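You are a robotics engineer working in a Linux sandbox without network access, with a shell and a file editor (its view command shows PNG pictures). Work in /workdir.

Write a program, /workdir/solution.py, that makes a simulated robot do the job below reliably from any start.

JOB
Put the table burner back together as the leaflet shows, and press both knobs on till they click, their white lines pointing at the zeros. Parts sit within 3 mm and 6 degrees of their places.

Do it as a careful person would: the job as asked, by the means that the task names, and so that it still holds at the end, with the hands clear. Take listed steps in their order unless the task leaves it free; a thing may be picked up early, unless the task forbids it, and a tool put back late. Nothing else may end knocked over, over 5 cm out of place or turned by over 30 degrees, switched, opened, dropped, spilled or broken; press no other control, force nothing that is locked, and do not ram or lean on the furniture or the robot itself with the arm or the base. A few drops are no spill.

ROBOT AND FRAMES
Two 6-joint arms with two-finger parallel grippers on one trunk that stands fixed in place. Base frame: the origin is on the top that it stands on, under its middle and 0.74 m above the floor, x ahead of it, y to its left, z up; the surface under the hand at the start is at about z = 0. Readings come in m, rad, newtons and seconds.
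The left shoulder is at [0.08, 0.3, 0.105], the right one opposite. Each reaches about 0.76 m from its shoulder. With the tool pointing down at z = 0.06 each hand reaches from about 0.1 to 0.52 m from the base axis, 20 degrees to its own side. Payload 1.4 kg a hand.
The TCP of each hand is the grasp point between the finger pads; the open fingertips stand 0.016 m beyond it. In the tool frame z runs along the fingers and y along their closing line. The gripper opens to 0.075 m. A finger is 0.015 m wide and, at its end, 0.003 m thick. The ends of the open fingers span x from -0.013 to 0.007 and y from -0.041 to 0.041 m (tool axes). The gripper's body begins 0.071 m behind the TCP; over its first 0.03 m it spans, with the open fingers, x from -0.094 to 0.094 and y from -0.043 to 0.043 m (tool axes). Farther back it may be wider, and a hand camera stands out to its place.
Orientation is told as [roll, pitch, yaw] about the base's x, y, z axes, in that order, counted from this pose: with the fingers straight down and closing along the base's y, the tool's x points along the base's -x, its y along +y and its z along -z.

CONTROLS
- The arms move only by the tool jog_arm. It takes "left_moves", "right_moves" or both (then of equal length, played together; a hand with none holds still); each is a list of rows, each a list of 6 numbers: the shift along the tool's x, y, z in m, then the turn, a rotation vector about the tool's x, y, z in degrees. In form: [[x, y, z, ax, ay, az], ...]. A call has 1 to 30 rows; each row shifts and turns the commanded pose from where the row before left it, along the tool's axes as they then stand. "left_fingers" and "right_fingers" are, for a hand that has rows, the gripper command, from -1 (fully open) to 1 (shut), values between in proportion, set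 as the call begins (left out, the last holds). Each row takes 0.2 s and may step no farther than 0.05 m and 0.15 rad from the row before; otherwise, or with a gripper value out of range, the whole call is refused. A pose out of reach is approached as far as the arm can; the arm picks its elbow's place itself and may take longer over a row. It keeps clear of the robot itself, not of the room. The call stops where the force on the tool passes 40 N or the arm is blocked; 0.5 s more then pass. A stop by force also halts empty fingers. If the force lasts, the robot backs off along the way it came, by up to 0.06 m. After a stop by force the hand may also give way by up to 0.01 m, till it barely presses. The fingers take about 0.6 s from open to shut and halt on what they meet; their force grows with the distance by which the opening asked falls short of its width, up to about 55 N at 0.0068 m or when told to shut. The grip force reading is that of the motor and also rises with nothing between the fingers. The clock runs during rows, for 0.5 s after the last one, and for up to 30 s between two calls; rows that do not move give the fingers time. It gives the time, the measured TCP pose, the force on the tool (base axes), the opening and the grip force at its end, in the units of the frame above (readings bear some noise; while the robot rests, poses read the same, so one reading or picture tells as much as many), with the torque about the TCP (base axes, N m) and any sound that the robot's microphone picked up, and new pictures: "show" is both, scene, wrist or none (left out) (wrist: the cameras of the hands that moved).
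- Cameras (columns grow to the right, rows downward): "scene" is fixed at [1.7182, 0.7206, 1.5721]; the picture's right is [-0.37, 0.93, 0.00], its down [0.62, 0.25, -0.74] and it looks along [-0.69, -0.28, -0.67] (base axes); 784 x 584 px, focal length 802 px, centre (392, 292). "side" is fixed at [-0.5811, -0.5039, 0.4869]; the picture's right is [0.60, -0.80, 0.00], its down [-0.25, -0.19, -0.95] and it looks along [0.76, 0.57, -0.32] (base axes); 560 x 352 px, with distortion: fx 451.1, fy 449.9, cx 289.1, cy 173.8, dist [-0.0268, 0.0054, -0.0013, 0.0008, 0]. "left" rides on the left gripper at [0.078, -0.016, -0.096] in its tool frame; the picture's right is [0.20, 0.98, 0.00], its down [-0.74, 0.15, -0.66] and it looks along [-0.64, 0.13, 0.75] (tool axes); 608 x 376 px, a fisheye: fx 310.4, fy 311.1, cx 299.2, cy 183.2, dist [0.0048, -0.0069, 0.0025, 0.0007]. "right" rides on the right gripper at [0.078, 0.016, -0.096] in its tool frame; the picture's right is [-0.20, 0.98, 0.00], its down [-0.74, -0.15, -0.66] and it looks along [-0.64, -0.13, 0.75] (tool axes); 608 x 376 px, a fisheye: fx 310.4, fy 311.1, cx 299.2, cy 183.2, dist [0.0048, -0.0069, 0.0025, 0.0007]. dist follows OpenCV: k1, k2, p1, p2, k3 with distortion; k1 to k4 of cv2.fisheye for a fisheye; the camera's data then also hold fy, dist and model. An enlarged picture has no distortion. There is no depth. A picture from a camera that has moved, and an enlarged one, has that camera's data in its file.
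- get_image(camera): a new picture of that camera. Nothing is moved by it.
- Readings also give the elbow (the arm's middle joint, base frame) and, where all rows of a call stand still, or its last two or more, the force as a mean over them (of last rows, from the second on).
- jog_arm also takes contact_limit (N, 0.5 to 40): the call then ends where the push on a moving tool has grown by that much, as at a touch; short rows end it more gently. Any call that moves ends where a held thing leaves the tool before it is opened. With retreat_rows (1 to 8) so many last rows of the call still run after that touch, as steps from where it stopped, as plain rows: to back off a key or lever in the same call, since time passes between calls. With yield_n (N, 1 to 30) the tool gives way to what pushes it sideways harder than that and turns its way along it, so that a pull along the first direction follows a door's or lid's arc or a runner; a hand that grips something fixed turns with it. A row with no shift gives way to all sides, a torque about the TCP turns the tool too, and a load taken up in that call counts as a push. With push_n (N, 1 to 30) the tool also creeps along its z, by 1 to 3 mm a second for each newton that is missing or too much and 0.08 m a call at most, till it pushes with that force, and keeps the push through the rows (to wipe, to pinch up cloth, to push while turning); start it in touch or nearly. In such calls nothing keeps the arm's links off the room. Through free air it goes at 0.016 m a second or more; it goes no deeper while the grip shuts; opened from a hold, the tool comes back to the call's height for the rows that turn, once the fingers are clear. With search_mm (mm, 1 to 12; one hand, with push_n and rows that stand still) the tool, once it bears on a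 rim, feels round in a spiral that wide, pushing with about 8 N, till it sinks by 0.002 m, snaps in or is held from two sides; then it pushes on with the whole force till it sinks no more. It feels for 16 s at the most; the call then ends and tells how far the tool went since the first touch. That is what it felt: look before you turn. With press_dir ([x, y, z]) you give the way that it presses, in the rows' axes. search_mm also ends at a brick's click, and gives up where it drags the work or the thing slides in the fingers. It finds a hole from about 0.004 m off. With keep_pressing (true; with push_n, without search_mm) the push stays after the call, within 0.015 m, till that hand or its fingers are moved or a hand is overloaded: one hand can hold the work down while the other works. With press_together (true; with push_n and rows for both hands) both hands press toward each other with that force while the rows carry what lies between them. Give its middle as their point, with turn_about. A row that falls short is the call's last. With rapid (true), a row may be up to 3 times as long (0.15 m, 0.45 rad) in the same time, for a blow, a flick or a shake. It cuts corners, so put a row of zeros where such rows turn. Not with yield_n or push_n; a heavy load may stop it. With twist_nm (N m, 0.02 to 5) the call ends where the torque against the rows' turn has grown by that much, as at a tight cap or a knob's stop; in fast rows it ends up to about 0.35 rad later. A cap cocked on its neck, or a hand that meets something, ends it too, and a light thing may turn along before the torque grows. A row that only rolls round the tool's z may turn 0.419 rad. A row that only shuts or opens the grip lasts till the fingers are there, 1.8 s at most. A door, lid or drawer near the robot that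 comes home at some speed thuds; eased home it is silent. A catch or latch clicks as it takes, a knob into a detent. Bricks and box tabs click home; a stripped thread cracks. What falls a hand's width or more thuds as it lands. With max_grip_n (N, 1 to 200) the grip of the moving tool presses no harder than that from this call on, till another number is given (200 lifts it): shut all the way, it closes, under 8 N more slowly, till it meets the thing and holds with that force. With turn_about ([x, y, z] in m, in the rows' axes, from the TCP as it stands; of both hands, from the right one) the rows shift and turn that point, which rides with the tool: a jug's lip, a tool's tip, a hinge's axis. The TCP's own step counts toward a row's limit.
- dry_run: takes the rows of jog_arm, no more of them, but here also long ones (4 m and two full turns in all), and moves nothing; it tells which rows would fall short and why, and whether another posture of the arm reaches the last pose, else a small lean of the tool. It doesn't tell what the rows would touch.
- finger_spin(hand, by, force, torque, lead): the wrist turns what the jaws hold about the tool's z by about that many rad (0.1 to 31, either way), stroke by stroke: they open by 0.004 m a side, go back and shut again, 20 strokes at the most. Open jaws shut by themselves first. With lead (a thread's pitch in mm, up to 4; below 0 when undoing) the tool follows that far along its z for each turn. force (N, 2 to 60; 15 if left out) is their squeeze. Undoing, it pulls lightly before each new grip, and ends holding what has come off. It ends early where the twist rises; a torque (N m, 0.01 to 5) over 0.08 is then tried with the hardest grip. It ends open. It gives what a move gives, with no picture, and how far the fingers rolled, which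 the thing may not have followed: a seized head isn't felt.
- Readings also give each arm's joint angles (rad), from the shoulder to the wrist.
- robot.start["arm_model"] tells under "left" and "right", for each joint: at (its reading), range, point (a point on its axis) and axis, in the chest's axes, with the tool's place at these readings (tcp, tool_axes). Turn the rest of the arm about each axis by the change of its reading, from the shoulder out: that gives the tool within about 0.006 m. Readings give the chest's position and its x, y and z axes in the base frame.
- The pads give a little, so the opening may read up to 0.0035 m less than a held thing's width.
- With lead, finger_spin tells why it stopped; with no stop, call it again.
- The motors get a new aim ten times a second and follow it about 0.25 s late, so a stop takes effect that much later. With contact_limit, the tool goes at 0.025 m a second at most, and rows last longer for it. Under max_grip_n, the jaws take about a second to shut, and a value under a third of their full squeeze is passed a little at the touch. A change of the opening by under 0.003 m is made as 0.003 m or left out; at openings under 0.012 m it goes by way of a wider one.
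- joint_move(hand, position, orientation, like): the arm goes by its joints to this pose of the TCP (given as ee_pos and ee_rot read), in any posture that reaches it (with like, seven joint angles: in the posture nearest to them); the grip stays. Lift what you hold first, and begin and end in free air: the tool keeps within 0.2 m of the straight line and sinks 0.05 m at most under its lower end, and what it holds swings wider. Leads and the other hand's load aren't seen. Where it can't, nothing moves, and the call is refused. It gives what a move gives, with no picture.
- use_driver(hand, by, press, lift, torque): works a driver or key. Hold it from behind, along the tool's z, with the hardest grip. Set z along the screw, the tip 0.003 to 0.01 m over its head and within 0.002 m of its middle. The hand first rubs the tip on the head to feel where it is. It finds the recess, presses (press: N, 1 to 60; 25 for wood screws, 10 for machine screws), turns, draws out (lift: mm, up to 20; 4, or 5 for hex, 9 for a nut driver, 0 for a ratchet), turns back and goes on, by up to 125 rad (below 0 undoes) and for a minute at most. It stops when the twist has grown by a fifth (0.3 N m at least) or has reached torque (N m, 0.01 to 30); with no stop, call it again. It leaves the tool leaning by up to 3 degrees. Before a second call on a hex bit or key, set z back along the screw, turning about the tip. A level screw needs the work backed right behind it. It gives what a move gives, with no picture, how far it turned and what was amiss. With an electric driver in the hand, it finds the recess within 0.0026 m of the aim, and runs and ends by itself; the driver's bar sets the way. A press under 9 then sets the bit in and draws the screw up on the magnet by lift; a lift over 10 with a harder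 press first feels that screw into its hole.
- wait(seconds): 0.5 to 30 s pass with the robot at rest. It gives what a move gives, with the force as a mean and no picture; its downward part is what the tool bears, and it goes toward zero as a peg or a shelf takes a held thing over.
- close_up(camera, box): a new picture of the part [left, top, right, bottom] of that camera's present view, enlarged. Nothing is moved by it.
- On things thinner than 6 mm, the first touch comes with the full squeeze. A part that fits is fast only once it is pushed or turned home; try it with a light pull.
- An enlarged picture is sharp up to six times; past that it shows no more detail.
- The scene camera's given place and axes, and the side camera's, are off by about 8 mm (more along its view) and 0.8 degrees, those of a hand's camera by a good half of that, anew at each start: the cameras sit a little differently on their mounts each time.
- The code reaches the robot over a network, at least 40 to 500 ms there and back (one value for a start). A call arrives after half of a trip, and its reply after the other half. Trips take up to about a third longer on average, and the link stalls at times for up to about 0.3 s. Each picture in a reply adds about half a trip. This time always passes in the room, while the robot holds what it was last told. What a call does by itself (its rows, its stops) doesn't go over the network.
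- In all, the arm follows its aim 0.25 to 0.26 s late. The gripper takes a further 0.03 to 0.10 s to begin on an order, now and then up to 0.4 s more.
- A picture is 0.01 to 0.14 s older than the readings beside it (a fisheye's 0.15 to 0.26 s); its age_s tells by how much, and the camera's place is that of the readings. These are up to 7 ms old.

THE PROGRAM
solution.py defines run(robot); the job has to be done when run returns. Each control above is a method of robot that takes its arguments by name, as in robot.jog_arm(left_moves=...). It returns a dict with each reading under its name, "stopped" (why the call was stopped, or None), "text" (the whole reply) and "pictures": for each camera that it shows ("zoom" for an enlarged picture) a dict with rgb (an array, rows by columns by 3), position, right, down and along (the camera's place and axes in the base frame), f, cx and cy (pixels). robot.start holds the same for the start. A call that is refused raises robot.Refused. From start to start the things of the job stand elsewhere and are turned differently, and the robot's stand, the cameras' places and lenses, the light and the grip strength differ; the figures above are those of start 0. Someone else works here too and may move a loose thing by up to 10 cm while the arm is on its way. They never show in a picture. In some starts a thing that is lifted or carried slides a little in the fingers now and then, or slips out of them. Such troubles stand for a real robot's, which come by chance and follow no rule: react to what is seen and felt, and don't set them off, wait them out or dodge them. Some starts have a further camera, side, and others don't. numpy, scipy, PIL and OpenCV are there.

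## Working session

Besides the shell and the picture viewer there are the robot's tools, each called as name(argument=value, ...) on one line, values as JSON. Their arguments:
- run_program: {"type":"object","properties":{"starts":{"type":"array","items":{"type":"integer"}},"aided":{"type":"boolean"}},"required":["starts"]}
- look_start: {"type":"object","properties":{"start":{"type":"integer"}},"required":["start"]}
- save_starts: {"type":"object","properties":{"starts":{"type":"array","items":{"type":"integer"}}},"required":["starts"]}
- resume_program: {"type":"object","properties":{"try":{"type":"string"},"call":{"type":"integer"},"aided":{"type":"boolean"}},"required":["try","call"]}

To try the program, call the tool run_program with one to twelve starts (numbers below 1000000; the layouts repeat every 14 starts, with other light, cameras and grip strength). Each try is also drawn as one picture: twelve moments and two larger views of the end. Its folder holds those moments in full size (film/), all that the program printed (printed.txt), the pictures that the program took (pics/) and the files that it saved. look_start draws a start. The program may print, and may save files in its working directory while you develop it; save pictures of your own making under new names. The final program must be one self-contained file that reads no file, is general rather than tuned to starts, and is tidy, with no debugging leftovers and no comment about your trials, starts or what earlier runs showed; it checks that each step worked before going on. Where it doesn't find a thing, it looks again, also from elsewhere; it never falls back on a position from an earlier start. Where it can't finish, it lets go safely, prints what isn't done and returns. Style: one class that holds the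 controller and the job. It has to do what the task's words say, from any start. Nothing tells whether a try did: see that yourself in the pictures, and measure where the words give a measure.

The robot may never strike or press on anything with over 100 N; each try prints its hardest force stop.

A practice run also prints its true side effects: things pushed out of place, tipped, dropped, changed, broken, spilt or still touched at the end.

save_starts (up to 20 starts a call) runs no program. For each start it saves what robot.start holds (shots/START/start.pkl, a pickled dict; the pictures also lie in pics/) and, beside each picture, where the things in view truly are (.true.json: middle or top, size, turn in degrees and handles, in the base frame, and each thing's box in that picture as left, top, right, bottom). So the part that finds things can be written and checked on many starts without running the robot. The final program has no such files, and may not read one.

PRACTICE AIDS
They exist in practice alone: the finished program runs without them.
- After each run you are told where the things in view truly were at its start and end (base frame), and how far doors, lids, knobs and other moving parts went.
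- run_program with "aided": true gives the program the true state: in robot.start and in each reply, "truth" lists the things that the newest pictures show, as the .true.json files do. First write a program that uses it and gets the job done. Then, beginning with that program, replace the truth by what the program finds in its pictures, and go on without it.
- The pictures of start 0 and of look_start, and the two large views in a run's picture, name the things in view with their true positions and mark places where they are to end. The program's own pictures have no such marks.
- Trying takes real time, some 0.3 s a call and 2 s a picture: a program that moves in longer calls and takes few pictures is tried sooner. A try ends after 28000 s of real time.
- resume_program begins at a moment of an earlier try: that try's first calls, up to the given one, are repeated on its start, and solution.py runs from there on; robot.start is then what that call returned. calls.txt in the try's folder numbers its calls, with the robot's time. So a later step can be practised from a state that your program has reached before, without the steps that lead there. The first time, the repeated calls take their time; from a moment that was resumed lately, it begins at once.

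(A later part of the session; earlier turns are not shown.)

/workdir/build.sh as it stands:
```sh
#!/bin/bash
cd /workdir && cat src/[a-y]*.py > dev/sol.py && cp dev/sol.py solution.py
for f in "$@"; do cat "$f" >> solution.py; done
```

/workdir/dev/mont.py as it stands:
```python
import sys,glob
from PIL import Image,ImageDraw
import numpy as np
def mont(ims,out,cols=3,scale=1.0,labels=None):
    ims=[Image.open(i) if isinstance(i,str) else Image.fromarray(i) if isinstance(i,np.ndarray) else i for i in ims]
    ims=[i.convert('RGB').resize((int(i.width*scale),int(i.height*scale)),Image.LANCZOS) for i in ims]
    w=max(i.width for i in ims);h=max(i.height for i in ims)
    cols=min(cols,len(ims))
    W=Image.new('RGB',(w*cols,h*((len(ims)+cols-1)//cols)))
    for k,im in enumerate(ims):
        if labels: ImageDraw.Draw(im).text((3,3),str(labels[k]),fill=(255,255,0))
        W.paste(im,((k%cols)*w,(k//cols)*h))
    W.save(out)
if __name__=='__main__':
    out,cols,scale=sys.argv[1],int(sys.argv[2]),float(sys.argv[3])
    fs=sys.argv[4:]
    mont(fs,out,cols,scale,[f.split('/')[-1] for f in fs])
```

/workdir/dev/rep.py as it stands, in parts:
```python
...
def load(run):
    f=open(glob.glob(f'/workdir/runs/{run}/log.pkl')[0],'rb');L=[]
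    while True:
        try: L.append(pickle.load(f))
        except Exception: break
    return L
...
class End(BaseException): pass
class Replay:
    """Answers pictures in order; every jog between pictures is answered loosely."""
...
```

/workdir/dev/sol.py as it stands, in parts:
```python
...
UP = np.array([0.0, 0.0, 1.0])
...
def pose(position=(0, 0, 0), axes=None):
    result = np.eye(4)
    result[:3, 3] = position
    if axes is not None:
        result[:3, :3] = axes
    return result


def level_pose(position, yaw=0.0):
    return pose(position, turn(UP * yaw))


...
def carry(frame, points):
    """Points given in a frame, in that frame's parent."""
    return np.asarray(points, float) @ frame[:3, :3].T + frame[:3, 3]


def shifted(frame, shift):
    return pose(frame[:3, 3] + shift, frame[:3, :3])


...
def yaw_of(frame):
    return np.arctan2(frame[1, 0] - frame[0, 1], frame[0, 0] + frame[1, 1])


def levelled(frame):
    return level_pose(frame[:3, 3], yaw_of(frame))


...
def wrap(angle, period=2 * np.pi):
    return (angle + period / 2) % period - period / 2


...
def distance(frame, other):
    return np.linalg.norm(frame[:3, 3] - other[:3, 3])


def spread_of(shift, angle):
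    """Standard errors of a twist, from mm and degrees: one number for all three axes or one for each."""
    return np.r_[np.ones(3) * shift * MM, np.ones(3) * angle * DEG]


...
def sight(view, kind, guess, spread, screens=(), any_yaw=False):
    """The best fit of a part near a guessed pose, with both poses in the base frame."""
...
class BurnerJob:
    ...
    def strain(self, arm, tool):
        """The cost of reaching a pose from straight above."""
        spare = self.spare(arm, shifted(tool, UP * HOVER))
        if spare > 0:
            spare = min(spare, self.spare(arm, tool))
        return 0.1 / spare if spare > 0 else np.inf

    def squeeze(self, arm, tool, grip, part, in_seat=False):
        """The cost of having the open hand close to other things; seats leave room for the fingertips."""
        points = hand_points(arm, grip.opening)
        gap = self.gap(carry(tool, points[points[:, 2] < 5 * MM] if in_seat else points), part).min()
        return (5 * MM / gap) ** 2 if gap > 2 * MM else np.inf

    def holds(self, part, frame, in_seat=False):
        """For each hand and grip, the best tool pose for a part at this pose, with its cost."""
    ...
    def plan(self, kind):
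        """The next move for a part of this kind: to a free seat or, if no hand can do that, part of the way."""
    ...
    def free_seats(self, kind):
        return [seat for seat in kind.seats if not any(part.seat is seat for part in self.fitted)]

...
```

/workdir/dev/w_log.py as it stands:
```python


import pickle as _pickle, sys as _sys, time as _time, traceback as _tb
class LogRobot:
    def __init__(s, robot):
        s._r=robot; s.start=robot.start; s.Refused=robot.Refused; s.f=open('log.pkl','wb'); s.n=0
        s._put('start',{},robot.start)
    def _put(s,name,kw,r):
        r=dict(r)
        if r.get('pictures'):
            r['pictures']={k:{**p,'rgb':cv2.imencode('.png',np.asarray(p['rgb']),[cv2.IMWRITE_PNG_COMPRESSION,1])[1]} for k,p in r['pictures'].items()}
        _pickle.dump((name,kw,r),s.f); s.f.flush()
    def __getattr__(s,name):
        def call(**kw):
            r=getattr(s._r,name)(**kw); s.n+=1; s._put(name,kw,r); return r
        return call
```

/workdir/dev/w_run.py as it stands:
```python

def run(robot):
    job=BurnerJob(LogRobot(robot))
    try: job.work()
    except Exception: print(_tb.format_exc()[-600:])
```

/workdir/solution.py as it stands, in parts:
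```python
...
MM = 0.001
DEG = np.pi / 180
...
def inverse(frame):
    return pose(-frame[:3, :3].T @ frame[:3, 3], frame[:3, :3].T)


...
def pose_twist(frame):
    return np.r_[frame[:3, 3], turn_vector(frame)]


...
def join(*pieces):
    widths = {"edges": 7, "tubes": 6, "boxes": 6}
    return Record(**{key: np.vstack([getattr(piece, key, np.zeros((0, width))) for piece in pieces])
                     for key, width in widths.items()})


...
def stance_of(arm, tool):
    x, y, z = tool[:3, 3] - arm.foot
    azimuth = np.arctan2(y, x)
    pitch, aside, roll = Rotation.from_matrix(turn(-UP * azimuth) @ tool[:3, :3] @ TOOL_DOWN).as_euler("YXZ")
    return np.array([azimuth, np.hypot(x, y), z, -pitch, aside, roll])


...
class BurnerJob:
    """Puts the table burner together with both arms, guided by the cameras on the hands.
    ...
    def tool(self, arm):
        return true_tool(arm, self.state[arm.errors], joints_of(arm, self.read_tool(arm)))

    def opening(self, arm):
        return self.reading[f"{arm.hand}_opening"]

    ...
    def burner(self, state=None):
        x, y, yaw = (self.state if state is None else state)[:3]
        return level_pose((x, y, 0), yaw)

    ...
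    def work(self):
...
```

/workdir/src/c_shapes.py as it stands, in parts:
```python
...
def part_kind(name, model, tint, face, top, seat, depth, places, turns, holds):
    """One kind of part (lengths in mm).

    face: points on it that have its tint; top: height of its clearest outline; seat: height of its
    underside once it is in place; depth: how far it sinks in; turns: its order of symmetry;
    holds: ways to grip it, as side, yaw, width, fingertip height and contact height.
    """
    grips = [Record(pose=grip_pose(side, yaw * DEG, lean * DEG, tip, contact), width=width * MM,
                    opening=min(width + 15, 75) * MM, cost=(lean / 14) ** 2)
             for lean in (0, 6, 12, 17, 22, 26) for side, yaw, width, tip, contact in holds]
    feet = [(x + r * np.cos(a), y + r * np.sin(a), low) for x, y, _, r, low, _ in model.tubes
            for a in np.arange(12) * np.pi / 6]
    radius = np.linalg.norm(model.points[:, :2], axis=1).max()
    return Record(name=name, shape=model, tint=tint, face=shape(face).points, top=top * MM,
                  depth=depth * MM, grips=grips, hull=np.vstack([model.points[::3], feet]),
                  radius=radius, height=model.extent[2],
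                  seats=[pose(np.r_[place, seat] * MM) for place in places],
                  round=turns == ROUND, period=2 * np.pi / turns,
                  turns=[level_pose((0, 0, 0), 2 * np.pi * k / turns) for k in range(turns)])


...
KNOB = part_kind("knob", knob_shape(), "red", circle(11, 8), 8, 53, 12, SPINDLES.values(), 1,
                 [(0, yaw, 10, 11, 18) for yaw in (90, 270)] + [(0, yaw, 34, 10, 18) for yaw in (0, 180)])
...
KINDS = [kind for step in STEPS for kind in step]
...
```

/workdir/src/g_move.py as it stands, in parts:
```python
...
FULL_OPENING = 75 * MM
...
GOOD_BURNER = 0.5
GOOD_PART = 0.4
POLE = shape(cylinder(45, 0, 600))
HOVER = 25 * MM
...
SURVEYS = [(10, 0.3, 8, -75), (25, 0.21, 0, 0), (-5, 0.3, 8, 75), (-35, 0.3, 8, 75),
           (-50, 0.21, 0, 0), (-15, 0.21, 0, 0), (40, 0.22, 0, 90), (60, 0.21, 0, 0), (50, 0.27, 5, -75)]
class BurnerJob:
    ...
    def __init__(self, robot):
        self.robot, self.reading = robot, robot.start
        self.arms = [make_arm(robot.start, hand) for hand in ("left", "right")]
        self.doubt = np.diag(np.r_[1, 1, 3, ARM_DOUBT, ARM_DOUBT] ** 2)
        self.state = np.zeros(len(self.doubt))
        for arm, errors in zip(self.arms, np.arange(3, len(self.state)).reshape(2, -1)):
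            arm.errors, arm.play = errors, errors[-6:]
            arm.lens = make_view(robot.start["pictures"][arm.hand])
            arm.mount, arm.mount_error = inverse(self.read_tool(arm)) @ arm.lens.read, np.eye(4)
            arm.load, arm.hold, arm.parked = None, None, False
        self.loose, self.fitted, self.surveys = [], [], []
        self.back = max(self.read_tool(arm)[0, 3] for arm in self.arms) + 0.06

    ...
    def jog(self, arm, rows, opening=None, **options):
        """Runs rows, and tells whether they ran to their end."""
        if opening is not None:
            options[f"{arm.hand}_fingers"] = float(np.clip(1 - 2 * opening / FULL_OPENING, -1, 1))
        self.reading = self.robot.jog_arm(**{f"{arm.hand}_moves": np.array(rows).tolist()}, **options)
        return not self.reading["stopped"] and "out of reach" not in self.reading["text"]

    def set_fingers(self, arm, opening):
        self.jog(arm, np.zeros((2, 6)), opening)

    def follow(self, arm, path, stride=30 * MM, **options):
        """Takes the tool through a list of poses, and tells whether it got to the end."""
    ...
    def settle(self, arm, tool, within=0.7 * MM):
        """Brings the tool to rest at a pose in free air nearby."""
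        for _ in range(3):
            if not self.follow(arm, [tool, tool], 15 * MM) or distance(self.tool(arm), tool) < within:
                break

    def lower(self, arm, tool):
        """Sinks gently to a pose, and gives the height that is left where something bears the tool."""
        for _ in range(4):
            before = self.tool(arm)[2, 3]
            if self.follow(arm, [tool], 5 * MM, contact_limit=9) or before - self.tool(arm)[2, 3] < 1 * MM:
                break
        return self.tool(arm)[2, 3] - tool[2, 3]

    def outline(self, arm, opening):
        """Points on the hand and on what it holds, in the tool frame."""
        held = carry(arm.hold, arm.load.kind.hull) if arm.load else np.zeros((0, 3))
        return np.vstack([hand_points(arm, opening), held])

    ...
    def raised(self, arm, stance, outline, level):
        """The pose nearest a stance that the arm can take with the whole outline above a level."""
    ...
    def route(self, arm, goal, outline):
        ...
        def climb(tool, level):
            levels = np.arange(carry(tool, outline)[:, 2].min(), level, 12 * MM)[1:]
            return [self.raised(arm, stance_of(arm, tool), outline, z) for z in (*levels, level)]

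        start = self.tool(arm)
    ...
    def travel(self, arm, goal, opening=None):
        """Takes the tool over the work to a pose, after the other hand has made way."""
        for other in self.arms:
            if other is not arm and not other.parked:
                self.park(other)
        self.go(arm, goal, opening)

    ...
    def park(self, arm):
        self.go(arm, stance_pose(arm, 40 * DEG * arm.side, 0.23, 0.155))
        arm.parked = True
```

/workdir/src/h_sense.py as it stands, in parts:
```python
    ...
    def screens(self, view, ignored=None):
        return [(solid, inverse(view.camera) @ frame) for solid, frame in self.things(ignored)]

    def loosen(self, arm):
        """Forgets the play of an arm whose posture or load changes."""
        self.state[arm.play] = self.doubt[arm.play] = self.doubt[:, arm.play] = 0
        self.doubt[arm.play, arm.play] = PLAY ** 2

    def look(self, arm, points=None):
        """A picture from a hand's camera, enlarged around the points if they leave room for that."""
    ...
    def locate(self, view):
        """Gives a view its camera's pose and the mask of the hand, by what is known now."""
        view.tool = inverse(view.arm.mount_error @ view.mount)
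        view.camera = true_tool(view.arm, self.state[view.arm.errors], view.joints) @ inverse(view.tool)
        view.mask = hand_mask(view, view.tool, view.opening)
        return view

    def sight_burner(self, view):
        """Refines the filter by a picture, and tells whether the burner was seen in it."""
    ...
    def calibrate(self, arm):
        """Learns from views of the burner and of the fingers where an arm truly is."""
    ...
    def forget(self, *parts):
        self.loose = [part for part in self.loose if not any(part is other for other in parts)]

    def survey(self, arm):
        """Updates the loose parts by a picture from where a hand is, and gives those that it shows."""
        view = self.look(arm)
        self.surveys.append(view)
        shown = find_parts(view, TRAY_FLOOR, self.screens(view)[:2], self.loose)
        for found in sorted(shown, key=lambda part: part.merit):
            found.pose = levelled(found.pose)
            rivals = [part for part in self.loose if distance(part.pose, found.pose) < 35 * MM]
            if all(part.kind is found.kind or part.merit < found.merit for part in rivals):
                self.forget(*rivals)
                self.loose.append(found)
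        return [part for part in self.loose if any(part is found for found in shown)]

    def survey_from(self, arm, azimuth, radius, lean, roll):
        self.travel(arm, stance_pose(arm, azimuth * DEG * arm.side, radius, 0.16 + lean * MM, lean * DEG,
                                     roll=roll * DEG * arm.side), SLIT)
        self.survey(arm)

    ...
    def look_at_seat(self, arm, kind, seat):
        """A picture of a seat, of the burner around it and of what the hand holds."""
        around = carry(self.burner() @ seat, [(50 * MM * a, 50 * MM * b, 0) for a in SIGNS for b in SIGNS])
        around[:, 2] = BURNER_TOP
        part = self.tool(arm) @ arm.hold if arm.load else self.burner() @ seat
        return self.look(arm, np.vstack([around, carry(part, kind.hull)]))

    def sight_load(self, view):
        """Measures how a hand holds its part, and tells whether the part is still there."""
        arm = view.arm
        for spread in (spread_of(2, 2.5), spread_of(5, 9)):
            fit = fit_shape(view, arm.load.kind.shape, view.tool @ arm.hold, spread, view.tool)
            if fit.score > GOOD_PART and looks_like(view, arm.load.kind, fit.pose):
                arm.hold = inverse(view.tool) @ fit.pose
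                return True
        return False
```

```bash
cd /workdir/dev; cat > trace.py <<'E'
"""Replays a run with the run's own solution.py and prints a compact trace. usage: trace.py run [from] [to]"""
import sys,glob,types
from rep import *
import rep
def module(run):
    src=open(glob.glob(f'/workdir/runs/{run}/solution.py')[0]).read()
    m=types.ModuleType('m');exec(compile(src,'solution.py','exec'),m.__dict__);return m
def f1(a): return '['+' '.join(f'{x:.1f}' for x in a)+']'
def trace(run,lo=0,hi=1e9,jogs=False,quiet=False):
    m=module(run);L=load(run);R=Replay(L);job=m.BurnerJob(R);rec=[]
    def P(*a):
        if lo<=R.n<=hi and not quiet: print(R.n,*a)
        if R.n>hi: raise End()
    last={}
    ofs=m.fit_shape
    def fs(*a,**k):
        last['fit']=f=ofs(*a,**k);return f
    m.fit_shape=fs
    def hook(name,after,before=None):
        o=getattr(job,name,None)
        if o is None: return
        def w(*a,**k):
            b=before(*a,**k) if before else None
            r=o(*a,**k);after(r,b,*a,**k);return r
        setattr(job,name,w)
    def a_jog(r,b,arm,rows,opening=None,**o):
        rd=job.reading;h=arm.hand
        odd=[f'{k}: {v}' for k,v in rd.items() if not any(k.startswith(p) for p in('left_','right_','chest','time','text','pictures','truth','stopped','head','stops so','left joints','right joints'))]
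        if jogs or rd['stopped'] or odd:
            P('    jog',len(rows),o or '',f1(job.tool(arm)[:3,3]/MM),'F',rd[h+'_contact_force'],'op',rd[h+'_opening'],rd[h+'_finger_force'],(rd['stopped'] or '')[:110],str(odd)[:250] if odd else '')
    hook('jog',a_jog)
    hook('plan',lambda r,b,kind:P('PLAN',kind.name,r.arm.hand,f'cost {r.cost:.1f} w{r.grip.width/MM:.0f}','relay' if r.seat is None else '',*[(m.stance_of(r.arm,t)/[DEG,MM,MM,DEG,DEG,DEG]).round().astype(int) for t in(r.pick,r.place)],'t',job.reading['time']))
    hook('pick_up',lambda r,b,mv:P('  picked',r,'opening',job.opening(mv.arm)))
    def a_load(r,b,v):
        f=last['fit'];last['load']=f'load {f.score:.2f}/{f.count} d{f1(pose_twist(v.arm.hold@inverse(b))/U)}' if r else f'load LOST {f.score:.2f}'
        rec.append(Record(n=R.n,what='load',view=v,kind=v.arm.load.kind.name,pose=f.pose,ok=r,score=f.score))
        if not r: P(last['load'])
    hook('sight_load',a_load,lambda v:v.arm.hold)
    def a_b(r,b,v):
        f=last['fit'];g=inverse(v.camera)@job.burner()
        last['b']=f'burner {"" if r else "FAIL "}{f.score:.2f}/{f.count} d{f1((pose_twist(inverse(v.tool)@g@inverse(b)@v.tool)/U)[:3])}'
        rec.append(Record(n=R.n,what='burner',view=v,pose=g,ok=r,score=f.score,fitted=[(p.kind.name,p.seat) for p in job.fitted],held=bool(v.arm.load)))
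        if not v.arm.load: P('  ',last['b'])
    hook('sight_burner',a_b,lambda v:inverse(v.camera)@job.burner())
    hook('measure',lambda r,b,*a,**k:P('  off',f1(r/MM) if r is not None else None,last['load'],last.get('b')))
    try: job.work()
    except End as e: pass
    except RuntimeError as e: print('END',R.n,e)
    return job,rec,L
if __name__=='__main__':
    a=sys.argv[1:];j='-j' in a;a=[x for x in a if x!='-j']
    trace(a[0],*map(int,a[1:]),jogs=j)
E
mv trace.py tr.py; python3 tr.py 009_start2 75
```

```text
78    burner 0.72/598 d[4.2 15.0 -3.1]
78    burner 0.72/418 d[0.8 0.5 0.0]
78    burner 0.81/354 d[0.3 0.2 -0.4]
78    burner 0.68/649 d[-0.5 0.9 -0.4]
78    burner 0.68/371 d[1.0 0.0 -0.3]
90 PLAN drip ring right cost 0.7 w3  [-23 181  22   0   0 -52] [ 46 383  70   0   0 -97] t 119.0
99   picked True opening 0.003
103   off [-1.0 -1.3 19.6] load 0.62/236 d[-1.5 0.9 -0.3 8.5 0.7 2.0] burner 0.71/184 d[-1.7 -1.4 0.8]
105   off [0.8 -0.7 11.9] load 0.61/235 d[0.0 -0.1 -0.2 0.2 -0.0 0.0] burner 0.70/149 d[1.0 -0.3 -0.1]
108   off [0.3 0.1 12.4] load 0.61/236 d[0.1 -0.0 0.1 -0.0 0.1 -0.1] burner 0.72/159 d[-0.1 -0.0 0.5]
112   off [0.4 0.3 -0.8] load 0.63/236 d[-0.1 0.1 -0.1 -0.0 -0.1 0.0] burner 0.71/201 d[0.4 -0.1 0.2]
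115    burner 0.72/197 d[0.2 -0.6 0.4]
115 PLAN drip ring left cost 0.7 w3  [ 42 226  22   0   0  48] [-51 243  70   0   0  59] t 150.1
127   picked True opening 0.0013
131   off [0.8 3.8 18.7] load 0.65/239 d[-0.0 -0.4 0.3 -8.8 -0.8 -0.0] burner 0.76/333 d[-0.4 0.6 0.4]
135   off [0.1 0.3 11.5] load 0.68/240 d[-0.0 -0.0 -0.0 0.0 -0.0 -0.0] burner 0.75/339 d[-0.3 -0.7 0.2]
139   off [1.0 0.4 -1.1] load 0.64/240 d[0.0 -0.2 0.1 0.0 -0.2 0.0] burner 0.75/308 d[1.3 -0.8 0.3]
142    burner 0.72/364 d[0.3 0.0 0.4]
142 PLAN large burner body left cost 1.6 w54  [  5 413  43  12  -1  -4] [-44 424  74  12  -2  -8] t 186.8
153   picked True opening 0.0527
157   off [-1.8 0.5 39.6] load 0.66/141 d[0.6 -0.0 0.6 -0.4 0.1 0.1] burner 0.69/167 d[-1.1 1.3 -0.6]
161   off [0.1 0.5 26.6] load 0.66/141 d[-0.1 -0.2 -0.1 0.0 -0.1 0.0] burner 0.70/159 d[-0.1 -0.6 -0.5]
165   off [0.6 -0.5 0.0] load 0.66/139 d[-0.2 0.0 0.3 -0.0 0.0 -0.0] burner 0.73/153 d[-0.5 -1.0 0.8]
168    burner 0.75/161 d[-0.7 -0.9 -0.2]
168 PLAN small burner body right cost 0.9 w42  [  9 419  42   0   0 -99] [  66  395   74    0    0 -103] t 217.0
180   picked True opening 0.0408
184   off [-0.8 0.2 42.1] load 0.73/114 d[0.4 0.2 0.2 0.2 -0.1 -0.0] burner 0.70/238 d[-1.1 0.6 -0.8]
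186   off [-0.5 0.6 26.7] load 0.75/114 d[0.2 0.0 -0.1 -0.1 0.2 -0.0] burner 0.70/223 d[-0.6 -0.1 -0.2]
190   off [0.8 0.0 -0.4] load 0.60/112 d[-0.0 -0.1 0.1 0.1 -0.1 0.0] burner 0.67/164 d[1.4 -0.4 0.4]
193    burner 0.70/221 d[0.2 -0.2 -0.5]
193 PLAN large flame crown right cost 1.2 w58  [ 11 331  24   0   0  49] [  45  431   86    0    0 -112] t 253.4
203   picked True opening 0.0565
207   off [-0.4 0.2 25.3] load 0.77/143 d[0.9 -0.1 1.1 -0.0 -0.0 0.0] burner 0.60/144 d[0.5 0.3 -0.3]
209   off [-0.4 0.9 10.8] load 0.76/143 d[0.3 -0.0 0.1 0.0 0.1 0.0] burner 0.62/166 d[-0.7 0.4 0.0]
213   off [-0.1 -0.0 9.4] load 0.76/143 d[-0.0 0.0 -0.1 -0.0 0.1 -0.0] burner 0.64/163 d[-0.3 0.2 -0.2]
217   off [0.3 -0.7 -0.6] load 0.73/142 d[0.1 -0.0 0.0 -0.1 -0.2 0.0] burner 0.65/159 d[0.4 -0.4 0.2]
220    burner 0.66/166 d[0.1 0.0 0.0]
220 PLAN small flame crown left cost 0.8 w46  [  5 330  22   6  -1  -5] [-56 286  87   6   0   4] t 289.5
233   picked True opening 0.0447
237   off [-1.4 0.4 25.0] load 0.85/112 d[0.7 -0.1 0.6 -0.1 -0.0 0.0] burner 0.70/220 d[-0.1 0.3 -0.0]
239   off [-0.1 -0.6 11.2] load 0.82/112 d[0.1 -0.0 0.1 0.1 0.0 -0.0] burner 0.70/222 d[0.1 0.5 0.1]
242     jog 2 {'contact_limit': 9} [220.8 62.0 86.7] F [0.0, 0.3, 0.3] op 0.0447 58.0 stopped in row 2 (left hand): the force on the tool changed by as much as was asked; the commanded pose now li 
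244   off [0.4 -0.3 -0.6] load 0.81/110 d[-0.2 -0.1 0.0 0.1 0.5 -0.0] burner 0.69/211 d[-0.1 0.1 0.3]
247    burner 0.71/225 d[0.0 0.2 -0.3]
247 PLAN large burner cap left cost 1.6 w58  [  7 247  25   7  -9 -51] [-44 423  96  12  -2  -8] t 325.2
256   picked True opening 0.057
260   off [-0.8 0.6 24.9] load 0.81/63 d[0.7 -0.1 -0.1 0.3 0.3 -0.0] burner 0.67/132 d[-0.0 0.8 -0.5]
263   off [0.6 0.5 11.0] load 0.84/63 d[0.1 -0.0 -0.3 -0.0 0.1 0.0] burner 0.70/133 d[-0.2 -0.4 -0.0]
267   off [-0.2 -0.3 0.9] load 0.81/63 d[-0.1 -0.1 0.3 0.0 -0.1 -0.0] burner 0.74/149 d[0.4 -0.2 0.4]
270    burner 0.71/165 d[-0.1 0.6 -0.1]
270 PLAN small burner cap right cost 1.0 w46  [ 16 250  25   0   0  29] [ 65 396  96   0   0 108] t 354.4
283   picked True opening 0.0447
287   off [-0.4 0.7 24.5] load 0.76/51 d[-0.3 0.1 1.4 0.2 0.6 -0.0] burner 0.61/145 d[0.4 0.8 0.1]
291   off [1.1 0.3 11.3] load 0.72/51 d[0.3 0.2 -0.1 -0.3 0.2 -0.0] burner 0.57/146 d[-0.5 0.3 0.3]
293   off [-0.3 -0.0 9.9] load 0.73/51 d[-0.2 -0.2 -0.1 -0.0 -0.2 0.0] burner 0.57/146 d[-0.3 -0.2 -0.2]
297   off [0.6 -0.8 1.0] load 0.68/51 d[0.7 -0.4 -1.2 -0.9 0.6 0.0] burner 0.56/137 d[0.7 -0.2 -0.1]
300    burner 0.58/142 d[-0.5 -0.1 -0.9]
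300 PLAN pan support left cost 1.2 w28  [ 23 354  63   2   6  68] [-47 261 103   5   3  26] t 395.3
307   picked False opening 0.043
307 PLAN pan support left cost 1.2 w28  [ 23 354  65   2   6  68] [-47 261 103   5   3  26] t 408.5
317   picked True opening 0.0288
321   off [0.9 0.6 27.0] load 0.64/459 d[1.0 0.1 1.9 -0.4 -0.6 0.0] burner 0.76/387 d[0.6 -0.9 -0.3]
325   off [-0.6 -0.7 12.6] load 0.63/460 d[-0.1 -0.2 -0.2 -0.2 -0.0 -0.0] burner 0.75/328 d[-0.6 1.0 0.0]
329   off [0.5 0.2 0.8] load 0.61/458 d[0.0 -0.6 -1.3 -0.9 -0.2 -0.0] burner 0.72/274 d[0.5 -0.7 -0.1]
332    burner 0.72/290 d[-0.7 0.8 -0.4]
332 PLAN pan support right cost 1.4 w28  [ -9 328  62   1  -6 -83] [ 42 384 103   3  -5 -64] t 438.7
344   picked True opening 0.0288
348   off [0.0 -1.0 25.2] load 0.63/462 d[0.9 -0.2 -0.8 0.5 -0.2 -0.0] burner 0.76/182 d[0.4 0.9 -0.6]
352   off [-1.0 1.0 13.7] load 0.64/461 d[0.1 -0.0 -0.1 0.2 0.1 0.0] burner 0.72/193 d[-0.2 -0.3 -0.1]
356   off [0.4 0.8 14.0] load 0.63/462 d[-0.0 0.1 0.1 -0.1 -0.0 -0.0] burner 0.73/196 d[0.6 0.1 0.4]
360   off [-0.3 -0.1 0.1] load 0.62/463 d[-0.1 0.1 -0.2 0.1 0.1 -0.0] burner 0.73/252 d[-0.1 0.6 0.4]
363    burner 0.70/256 d[0.1 -0.2 0.4]
363 PLAN knob left cost 0.9 w10  [ 13 184  36   0   0  23] [-34 245  80   0   0 -78] t 479.0
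375   picked True opening 0.011
380   off [0.1 0.5 32.5] load 0.62/93 d[0.5 -0.8 0.5 -0.5 -0.3 0.6] burner 0.64/129 d[-0.5 -0.7 0.6]
382   off [0.4 0.8 16.8] load 0.64/92 d[0.0 0.0 0.1 -0.0 0.5 -0.0] burner 0.66/88 d[-0.0 -0.3 0.0]
385     jog 10 {'push_n': 30, 'press_dir': [-0.01799902801574628, 0.05196814852474212, 0.9984865279659005]} [261.6 166.0 79.7] F [-0.4, -3.3, 27.4] op 0.011 58.0  ['heard: snap']
no burner
386   off [-1.8 3.9 -0.8] load 0.62/90 d[0.1 -0.0 -0.2 0.4 -0.5 -0.5] burner FAIL 0.47/78 d[0.0 -0.0 -0.0]
389    burner 0.69/94 d[-0.1 -0.2 0.8]
389 PLAN knob right cost 2.9 w34 relay [  13  198   31    0    0 -102] [ 56 237  26   0   0 -86] t 518.9
402   picked True opening 0.033
407     jog 3 {'contact_limit': 9} [192.3 -103.7 29.0] F [-0.8, -1.1, 0.1] op 0.033 57.2 stopped in row 3 (right hand): the force on the tool changed by as much as was asked; the commanded pose now l 
408     jog 2 {'contact_limit': 9} [192.0 -103.7 28.9] F [0.8, 0.6, 1.3] op 0.033 57.7 stopped in row 2 (right hand): the force on the tool changed by as much as was asked; the commanded pose now l 
410 PLAN knob left cost 1.5 w34  [-72 424  29   4   4  42] [-30 395  79   6   1   8] t 558.1
422   picked True opening 0.033
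426   off [1.4 -0.0 29.6] load 0.66/92 d[-0.5 -0.4 1.8 -0.5 -1.5 -0.1] burner 0.77/105 d[-0.7 -0.9 0.0]
429   off [-1.0 -0.3 17.4] load 0.66/92 d[0.1 -0.1 -0.2 -0.4 0.2 -0.4] burner 0.80/80 d[-0.3 0.7 0.1]
433   off [0.2 0.8 17.0] load 0.69/91 d[0.0 0.0 0.2 -0.5 -0.2 -0.5] burner 0.77/81 d[0.2 -0.0 -0.1]
436     jog 10 {'push_n': 30, 'press_dir': [0.029995500202495654, 0.01699153212067355, 0.9994056022475529]} [399.6 107.0 76.2] F [0.7, -2.4, 29.1] op 0.0333 58.1  ['heard: snap']
no burner
437   off [-3.0 1.6 -4.7] load 0.68/91 d[-0.3 -0.0 -0.0 0.3 -0.1 0.9] burner FAIL 0.49/57 d[0.0 0.0 -0.0]
440    burner 0.81/63 d[0.0 0.0 -0.4]
```

View /workdir/runs/009_start2/film.png

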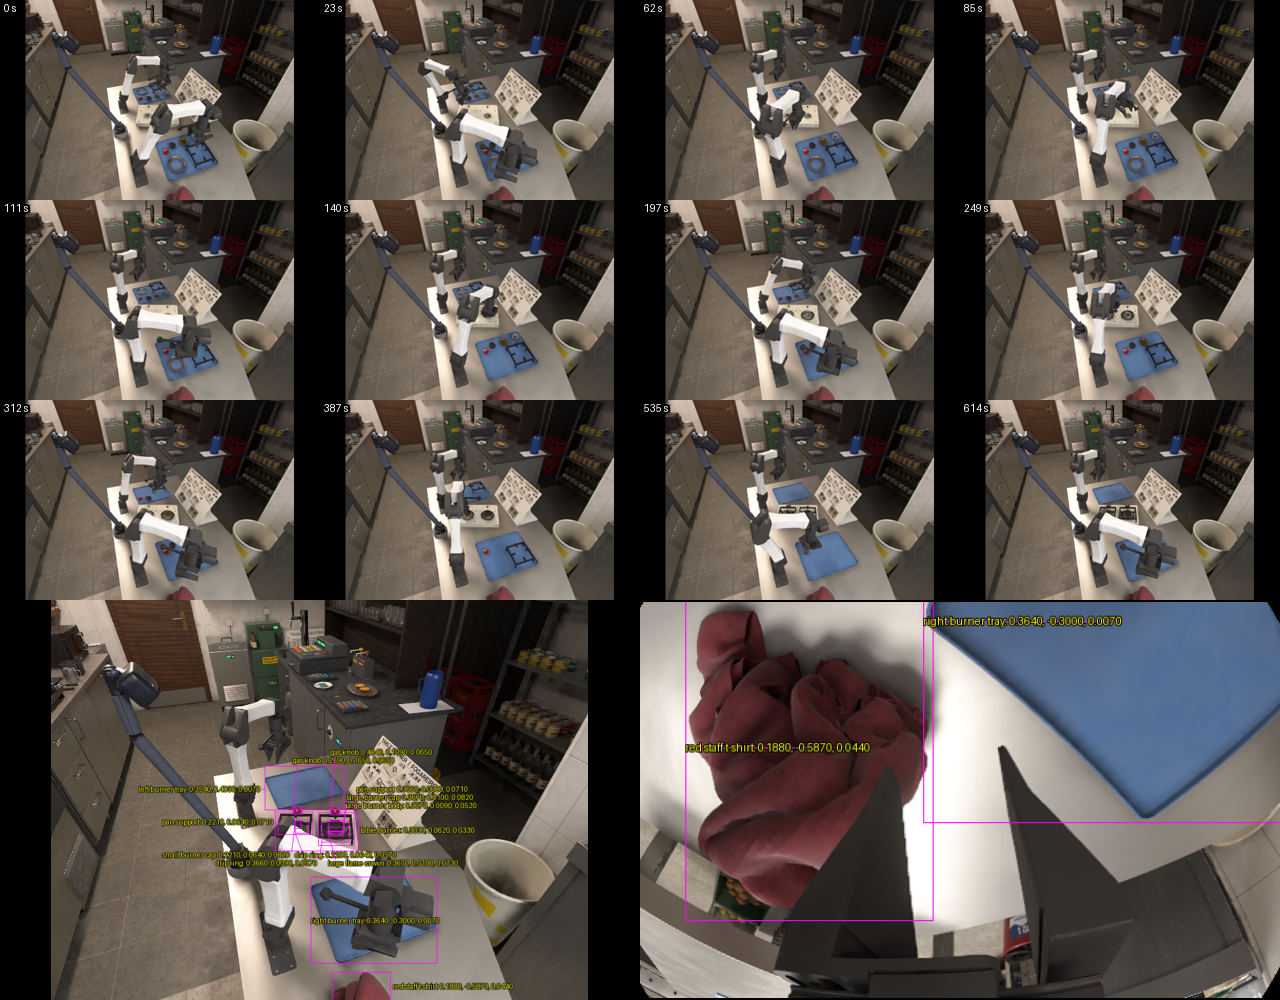

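```bash
cd /workdir/dev; python3 tr.py 009_start2 300 318 -j | cut -c1-170; python3 tr.py 009_start13 300 | cut -c1-190;  python3 tr.py 009_start13 372 -j | cut -c1-170; python3 - <<'E'
from rep import *
L=load('009_start2')
T={}
for n,k,r in L[330:]:
    for t in r.get('truth') or []: T[t['name']]=t
print({k:t.get('foot_top_z') for k,t in T.items()})
print(L[242][2]['stopped']);print(L[385][2]['text'][:200],'...',L[385][2]['text'][-200:])
E
```

```text
300    burner 0.58/142 d[-0.5 -0.1 -0.9]
300 PLAN pan support left cost 1.2 w28  [ 23 354  63   2   6  68] [-47 261 103   5   3  26] t 395.3
301     jog 1  [225.5 58.5 127.5] F [-1.3, -1.9, -1.2] op 0.0548 0.0  
302     jog 28  [236.7 -447.6 154.0] F [2.9, -1.3, 2.1] op 0.0548 0.0  
303     jog 3  [236.3 -447.1 154.6] F [-0.4, 0.0, -0.5] op 0.0548 0.0  
304     jog 1  [235.6 447.6 154.3] F [-0.6, 0.6, 0.5] op 0.067 0.1  
305     jog 11  [384.1 438.3 104.1] F [2.0, 2.7, 1.5] op 0.043 0.0  
306     jog 3  [385.7 437.9 102.9] F [0.7, 0.9, 0.4] op 0.043 0.0  
307   picked False opening 0.043
307 PLAN pan support left cost 1.2 w28  [ 23 354  65   2   6  68] [-47 261 103   5   3  26] t 408.5
308     jog 1  [385.7 437.8 102.9] F [0.4, 0.5, 1.0] op 0.043 0.2  
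309     jog 2  [386.3 441.0 105.1] F [-2.4, -1.2, -0.5] op 0.043 0.0  
310     jog 3  [384.6 440.6 105.6] F [-0.8, -0.6, -0.6] op 0.043 0.0  
312     jog 3  [385.3 442.7 90.1] F [0.5, -0.3, 1.3] op 0.043 0.0  
314     jog 2  [383.2 441.3 83.2] F [2.2, 1.2, 0.7] op 0.043 0.0  
315     jog 2  [384.2 441.0 85.1] F [1.1, 0.9, -0.5] op 0.043 0.0  
316     jog 5 {'contact_limit': 9} [383.7 440.9 67.7] F [0.6, -0.6, 0.8] op 0.043 0.1  
317     jog 2  [383.7 441.3 67.4] F [2.1, 0.3, 3.1] op 0.0288 58.1  
317   picked True opening 0.0288
318     jog 9  [379.8 440.3 171.2] F [-0.2, 0.1, -5.1] op 0.0288 58.4  
300   picked True opening 0.0569
304   off [-0.5 0.3 23.9] load 0.73/65 d[-0.2 -0.2 -0.1 0.0 0.8 0.0] burner 0.65/223 d[-0.9 -0.2 -1.0]
307   off [1.4 1.2 10.4] load 0.76/65 d[-0.1 -0.1 0.1 0.0 -0.3 0.0] burner 0.66/174 d[1.7 0.3 0.3]
311   off [-0.4 -0.4 9.9] load 0.72/65 d[0.1 0.1 0.1 -0.1 -0.0 -0.0] burner 0.67/173 d[-0.3 0.1 0.2]
315   off [-0.6 -1.2 0.8] load 0.76/65 d[-0.1 -0.1 -0.3 -0.1 -0.1 0.0] burner 0.68/128 d[-0.6 -0.1 0.6]
318    burner 0.66/210 d[-0.7 -0.1 0.4]
318 PLAN small burner cap right cost 1.1 w46  [ 32 227  24   0   0 -62] [ 66 378  96   0   0 116] t 504.0
331   picked True opening 0.0442
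335   off [1.0 -1.7 19.8] load 0.81/55 d[1.1 0.2 4.7 -0.1 -2.2 -0.0] burner 0.58/165 d[-1.0 0.3 -0.2]
339   off [0.3 -0.7 9.7] load 0.79/55 d[0.0 -0.1 0.1 -0.1 -0.5 0.0] burner 0.58/154 d[-0.1 -0.2 0.1]
342     jog 2 {'contact_limit': 9} [212.7 45.1 100.6] F [-0.9, -0.8, -0.4] op 0.0442 58.4 stopped in row 2 (right hand): the force on the tool changed by as much as was asked; the commanded 
344   off [0.2 0.1 -0.2] load 0.75/55 d[-0.2 0.2 -0.2 -0.1 0.2 -0.0] burner 0.58/142 d[-0.5 -0.2 0.0]
347    burner 0.59/158 d[-0.9 -0.2 -0.5]
347 PLAN pan support right cost 1.2 w28  [ -1 285  62   0   0  95] [ 64 328 103   0   0 102] t 551.9
356   picked True opening 0.0286
360   off [0.3 -0.9 28.8] load 0.69/395 d[-0.3 0.8 -1.1 -0.1 0.3 0.1] burner 0.72/282 d[1.0 0.1 -0.4]
364   off [0.4 0.6 13.0] load 0.69/395 d[-0.1 -0.1 -0.2 -0.0 -0.1 -0.0] burner 0.67/252 d[-0.3 -0.1 -0.2]
368   off [0.6 -0.6 -0.2] load 0.65/396 d[0.3 -0.3 0.0 0.0 -0.2 -0.0] burner 0.62/258 d[-1.2 -0.1 0.3]
371    burner 0.64/283 d[-0.9 -0.1 -0.2]
371 PLAN pan support left cost 1.2 w28  [ 32 309  63   3   5  58] [-38 392 103   5   3  25] t 588.1
383   picked True opening 0.0286
384     jog 7  [320.9 465.9 122.1] F [-1.8, -2.1, -1.3] op 0.0 45.4 stopped in row 5 (left hand): the held thing left the tool; the commanded pose is now the measured one 
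388 load LOST 0.13
END 388 the pan support was lost
372     jog 2  [203.0 -3.2 141.1] F [-0.6, -1.6, -1.1] op 0.0387 0.1  
373     jog 28  [238.4 -448.2 157.1] F [0.4, 0.6, -1.1] op 0.0387 0.0  
374     jog 3  [236.3 -447.5 156.0] F [1.2, -0.5, 1.0] op 0.0387 0.1  
375     jog 1  [235.0 447.2 155.3] F [-0.1, 0.8, -0.1] op 0.0671 0.0  
376     jog 10  [320.4 464.6 104.1] F [0.0, 0.5, 1.2] op 0.0429 0.1  
377     jog 3  [321.2 464.0 103.2] F [0.6, -0.1, 0.4] op 0.0429 0.0  
379     jog 2  [320.6 464.5 90.2] F [0.4, 0.4, 0.5] op 0.0429 0.0  
381     jog 2  [319.6 464.8 84.8] F [0.2, -0.3, 1.3] op 0.0429 0.1  
382     jog 4 {'contact_limit': 9} [320.5 465.3 64.6] F [-0.2, 0.8, 0.6] op 0.0429 0.1  
383     jog 2  [320.9 465.0 64.5] F [1.6, 0.4, 1.2] op 0.0286 60.2  
383   picked True opening 0.0286
384     jog 7  [320.9 465.9 122.1] F [-1.8, -2.1, -1.3] op 0.0 45.4 stopped in row 5 (left hand): the held thing left the tool; the commanded pose is now the measured one
385     jog 2  [321.5 466.3 141.6] F [-1.7, -0.7, -1.7] op 0.0 45.8  
386     jog 21  [368.3 58.2 141.8] F [-3.7, 2.6, -2.1] op 0.0 45.7  
387     jog 3  [367.9 58.9 131.5] F [0.8, -0.7, 1.0] op 0.0 46.3  
388 load LOST 0.13
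END 388 the pan support was lost
{'table burner': [0.0, 0.065], 'drip ring': [0.05, 0.063], 'large burner body': [0.034, 0.07], 'large flame crown': [0.065, 0.081], 'large burner cap': [0.075, 0.089], 'pan support': [0.044, 0.098], 'small burner body': [0.034, 0.07], 'small flame crown': [0.065, 0.081], 'small burner cap': [0.075, 0.089], 'gas knob': [0.053, 0.077], 'red staff t-shirt': None, 'right burner tray': [0.0, 0.014], 'left burner tray': [0.0, 0.014], 'burner leaflet': [0.0, 0.265], 'wash arm': [-0.244, -0.217]}
stopped in row 2 (left hand): the force on the tool changed by as much as was asked; the commanded pose now lies on the row's line, as far along as the tool got
time: 516.1
left_ee_pos: [0.2614, 0.1765, 0.0794]
left_ee_rot: [-0.052, 0.023, -1.908]
left_contact_force: [-0.4, -3.3, 27.4]
left_mean force: [0.19, -2.33, 24.09]
left_moment: [-0.22, 0.36, 0.07]
lef ... 21, 0.3688]
left joints allow a turn about the tool's z of: [0.873, -3.491]
chest position: [0.0, 0.0, 0.1051]
chest axes: [[1.0, 0.0, 0.0002], [0.0, 1.0, 0.0002], [-0.0002, -0.0002, 1.0]]
heard: snap
```

```bash
cd /workdir; python3 - <<'E'
p='src/g_move.py'; s=open(p).read()
s=s.replace('''        return not self.reading["stopped"] and "out of reach" not in self.reading["text"]
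''','''        if arm.load and "left the tool" in self.reading["text"]:
            self.lose(arm)
        return not self.reading["stopped"] and "out of reach" not in self.reading["text"]

    def lose(self, arm):
        name, arm.lost, arm.load = arm.load.kind.name, self.tool(arm) @ arm.hold, None
        raise RuntimeError(f"the {name} slipped out of the {arm.hand} hand")
''')
s=s.replace("arm.load, arm.hold, arm.parked = None, None, False","arm.load, arm.hold, arm.lost, arm.parked = None, None, None, False")
s=s.replace('''            levels = np.arange(carry(tool, outline)[:, 2].min(), level, 12 * MM)[1:]
            return [self.raised(arm, stance_of(arm, tool), outline, z) for z in (*levels, level)]
''','''            levels = np.arange(level, carry(tool, outline)[:, 2].min(), -12 * MM)[::-1]
            return [self.raised(arm, stance_of(arm, tool), outline, z) for z in levels]
''')
s=s.replace("GOOD_PART = 0.4\n","GOOD_PART = 0.47\n")
open(p,'w').write(s)
p='src/h_sense.py'; s=open(p).read()
s=s.replace('''"""Updates the loose parts by a picture from where a hand is, and gives those that it shows."""''','''"""Updates the loose parts by a picture from where a hand is."""''')
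s=s.replace("        return [part for part in self.loose if any(part is found for found in shown)]\n","        return view\n")
open(p,'w').write(s)
p='src/c_shapes.py'; s=open(p).read()
s=s.replace("cost=(lean / 14) ** 2)","cost=(lean / 14) ** 2 + 0.8 * (width > holds[0][2]))")
open(p,'w').write(s)
E
cat > src/j_work.py <<'E'

    # ------------------------------------------------------------ working

    def approach(self, arm, tool, height, opening=None):
        """Travels to at least this height over a pose, and clear of all that stands on the table."""
        stance = stance_of(arm, shifted(tool, UP * height))
        self.travel(arm, self.raised(arm, stance, self.outline(arm, opening or self.opening(arm)), 0.07), opening)

    def aim(self, move, view, spread):
        """Measures the part that is to be picked up, and gives the tool pose for its grip."""
        part, kind = move.part, move.part.kind
        seen = sight(view, kind, part.pose, spread, self.screens(view, part), any_yaw=True)
        if seen.score < GOOD_PART:
            self.forget(part)
            raise RuntimeError(f"the {kind.name} isn't where it was seen before")
        part.pose = levelled(seen.pose)
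        planned = yaw_of(move.pick @ move.hold)
        yaw = planned if kind.round else yaw_of(part.pose)
        tool = level_pose(part.pose[:3, 3], planned + wrap(yaw - planned, kind.period)) @ inverse(move.hold)
        if (abs(wrap(yaw - planned, kind.period)) > 15 * DEG
                or self.strain(move.arm, tool) + self.squeeze(move.arm, tool, move.grip, part) == np.inf):
            raise RuntimeError(f"the {kind.name} needs another grip")
        return tool

    def pick_up(self, move):
        arm, grip, kind = move.arm, move.grip, move.part.kind
        move.hold = inverse(move.pick) @ move.part.pose
        self.approach(arm, move.pick, HOVER + 15 * MM, grip.opening)
        view = self.survey(arm)
        near = [part for part in self.loose if part.kind is kind and distance(part.pose, move.part.pose) < 35 * MM]
        if not near:
            raise RuntimeError(f"another part was taken for the {kind.name}")
        move.part = near[0]
        self.settle(arm, shifted(self.aim(move, view, spread_of((6, 6, 3), (1, 1, 4))), UP * HOVER), 2 * MM)
        tool = self.aim(move, self.look(arm, carry(move.part.pose, kind.hull)), spread_of(2.5, (1, 1, 3)))
        self.follow(arm, [shifted(tool, UP * 0.7 * HOVER)])
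        if self.lower(arm, tool) > 3 * MM:
            raise RuntimeError(f"the fingers met something over the {kind.name}")
        self.set_fingers(arm, 0)
        if abs(self.opening(arm) + 0.5 * MM - grip.width) > 3.5 * MM:
            self.set_fingers(arm, grip.opening)
            raise RuntimeError(f"the fingers missed the {kind.name}")
        arm.load, arm.hold = move.part, move.hold
        arm.load.pose = tool @ move.hold
        self.forget(move.part)

    def let_go(self, arm):
        """Opens the fingers a little and lifts them off the part, which then counts as loose."""
        part, tool = arm.load, self.tool(arm)
        part.pose, arm.load = levelled(tool @ arm.hold), None
        self.loose.append(part)
        self.set_fingers(arm, self.opening(arm) + 10 * MM)
        self.follow(arm, [shifted(tool, UP * HOVER)] * 2, 10 * MM)
        self.loosen(arm)
        return part

    def put_down(self, arm, spot):
        self.approach(arm, spot @ inverse(arm.hold), HOVER)
        self.sight_load(self.look(arm, carry(self.tool(arm) @ arm.hold, arm.load.kind.hull)))
        tool = spot @ inverse(arm.hold)
        self.settle(arm, shifted(tool, UP * 15 * MM), 2 * MM)
        self.lower(arm, shifted(tool, -UP * 5 * MM))
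        self.let_go(arm)

    def seated(self, kind, seat, frame):
        """The pose of a part in its seat that is turned most like the given one."""
        place = self.burner() @ seat
        offset = yaw_of(frame) - yaw_of(place)
        return place @ level_pose((0, 0, 0), offset if kind.round else offset - wrap(offset, kind.period))

    def seating_tool(self, arm, seat, height):
        """The tool pose that has the held part this high over its seat."""
        return shifted(self.seated(arm.load.kind, seat, self.tool(arm) @ arm.hold), UP * height) @ inverse(arm.hold)

    def measure(self, arm, seat):
        """Looks at the held part and the burner, and gives the way from the seat to the part."""
        view = self.look_at_seat(arm, arm.load.kind, seat)
        self.sight_load(view)
        if not (self.sight_burner(view) or self.sight_burner(self.look(arm))):
            raise RuntimeError("the burner can't be made out")
        return (self.tool(arm) @ arm.hold - self.burner() @ seat)[:3, 3]

    def press(self, arm, force, **options):
        """Presses straight down, and tells whether something clicked."""
        self.jog(arm, np.zeros((10, 6)), push_n=force, press_dir=(-self.tool(arm)[2, :3]).tolist(), **options)
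        return any(sound in str(self.reading.get("heard")) for sound in ("snap", "click"))

    def insert(self, arm, seat):
        """Lines the held part up and sinks it into its seat, and tells whether it went home."""
        kind = arm.load.kind
        for _ in range(3):
            self.settle(arm, self.seating_tool(arm, seat, kind.depth + 5 * MM))
            if np.linalg.norm(self.measure(arm, seat)[:2]) < 1.5 * MM:
                break
        self.follow(arm, [self.seating_tool(arm, seat, kind.depth + 1.5 * MM)])
        self.lower(arm, self.seating_tool(arm, seat, kind.depth - 2.5 * MM))
        if kind is KNOB:
            return self.press(arm, 30) or self.press(arm, 30, search_mm=3)
        self.lower(arm, self.seating_tool(arm, seat, -2 * MM))
        if self.measure(arm, seat)[2] < 2.5 * MM:
            return True
        self.press(arm, 8, search_mm=3)
        self.jog(arm, np.zeros((1, 6)))
        self.loosen(arm)
        return self.measure(arm, seat)[2] < 2.5 * MM

    def put_in(self, move):
        arm, seat, kind = move.arm, move.seat, move.part.kind
        self.approach(arm, move.place, kind.depth + 20 * MM)
        self.measure(arm, seat)
        if not any(self.insert(arm, seat) for _ in range(2)):
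            raise RuntimeError(f"the {kind.name} didn't go home")
        part = self.let_go(arm)
        view = self.look_at_seat(arm, kind, seat)
        part.seat = seat
        self.forget(part)
        self.fitted.append(part)
        self.sight_burner(view)
        self.inspect(view, part)

    def inspect(self, view, part):
        place = self.seated(part.kind, part.seat, part.pose)
        seen = sight(view, part.kind, place, spread_of(2, 3), self.screens(view, part))
        return seen.score, pose_twist(inverse(place) @ seen.pose)

    def recover(self):
        """Puts back what a hand still holds, and looks after what it has lost."""
        for arm in self.arms:
            if arm.load:
                self.put_down(arm, arm.load.pose)
            if arm.lost is not None:
                (azimuth, radius), arm.lost = stance_of(arm, arm.lost)[:2], None
                stance = (azimuth, np.clip(radius - 0.05, 0.21, 0.38), 0.15, 0, 0, 0)
                self.travel(arm, self.raised(arm, stance, self.outline(arm, FULL_OPENING), 0.13), FULL_OPENING)
                self.survey(arm)

    def fit(self, kind):
        """Fills all seats for a kind of part, trying again after each setback."""
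        for _ in range(12):
            try:
                self.recover()
                move = self.plan(kind)
                self.pick_up(move)
                if move.seat is None:
                    self.put_down(move.arm, move.place @ move.hold)
                else:
                    self.put_in(move)
            except RuntimeError as setback:
                print(f"{self.robot.n} Setback: {setback}.")
                if "found" in str(setback): break
            if not self.free_seats(kind):
                return
        raise RuntimeError(f"a {kind.name} couldn't be fitted")

    def work(self):
        for arm in self.arms:
            self.calibrate(arm)
            for stance in SURVEYS[:3]:
                self.survey_from(arm, *stance)
        for kind in KINDS:
            self.fit(kind)
        for arm in self.arms:
            self.park(arm)
E
python3 - <<'E'
p='/workdir/src/h_sense.py'; s=open(p).read()
s=s.replace('''        """Measures how a hand holds its part, and tells whether the part is still there."""''','''        """Measures how a hand holds its part."""''')
s=s.replace('''                arm.hold = inverse(view.tool) @ fit.pose
                return True
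        return False
''','''                arm.hold = inverse(view.tool) @ fit.pose
                return
        if self.opening(arm) < 0.5 * MM:
            self.lose(arm)
        raise RuntimeError(f"the {arm.load.kind.name} can't be made out in the hand")
''')
open(p,'w').write(s)
p='/workdir/dev/tr.py'; s=open(p).read()
s=s.replace("    def a_load(r,b,v):\n","    def a_load(r,b,v):\n        r=r is not False\n")
s=s.replace("    try: job.work()","""    hook('inspect',lambda r,b,v,p:P('  inspect',p.kind.name,*((round(r[0],2),f1(r[1]/U)) if isinstance(r,tuple) else (r,))))
    osi=m.sight
    def si(*a,**k):
        last['sight']=r=osi(*a,**k);return r
    m.sight=si
    hook('aim',lambda r,b,mv,v,sp:P(f"  aim {last['sight'].score:.2f}",f1((mv.part.pose-b)[:3,3]/MM),'z',round(mv.part.pose[2,3]/MM,1)),lambda mv,v,sp:mv.part.pose)
    m.print=lambda *a:P('PRINT',*a)
    try: job.work()""")
open(p,'w').write(s)
E
cat > dev/judge.py <<'E'
"""Judges runs from the last truth in their logs (aided only)."""
E
rm dev/judge.py; ./build.sh dev/w_log.py dev/w_run.py
```

```text
(no output)
```

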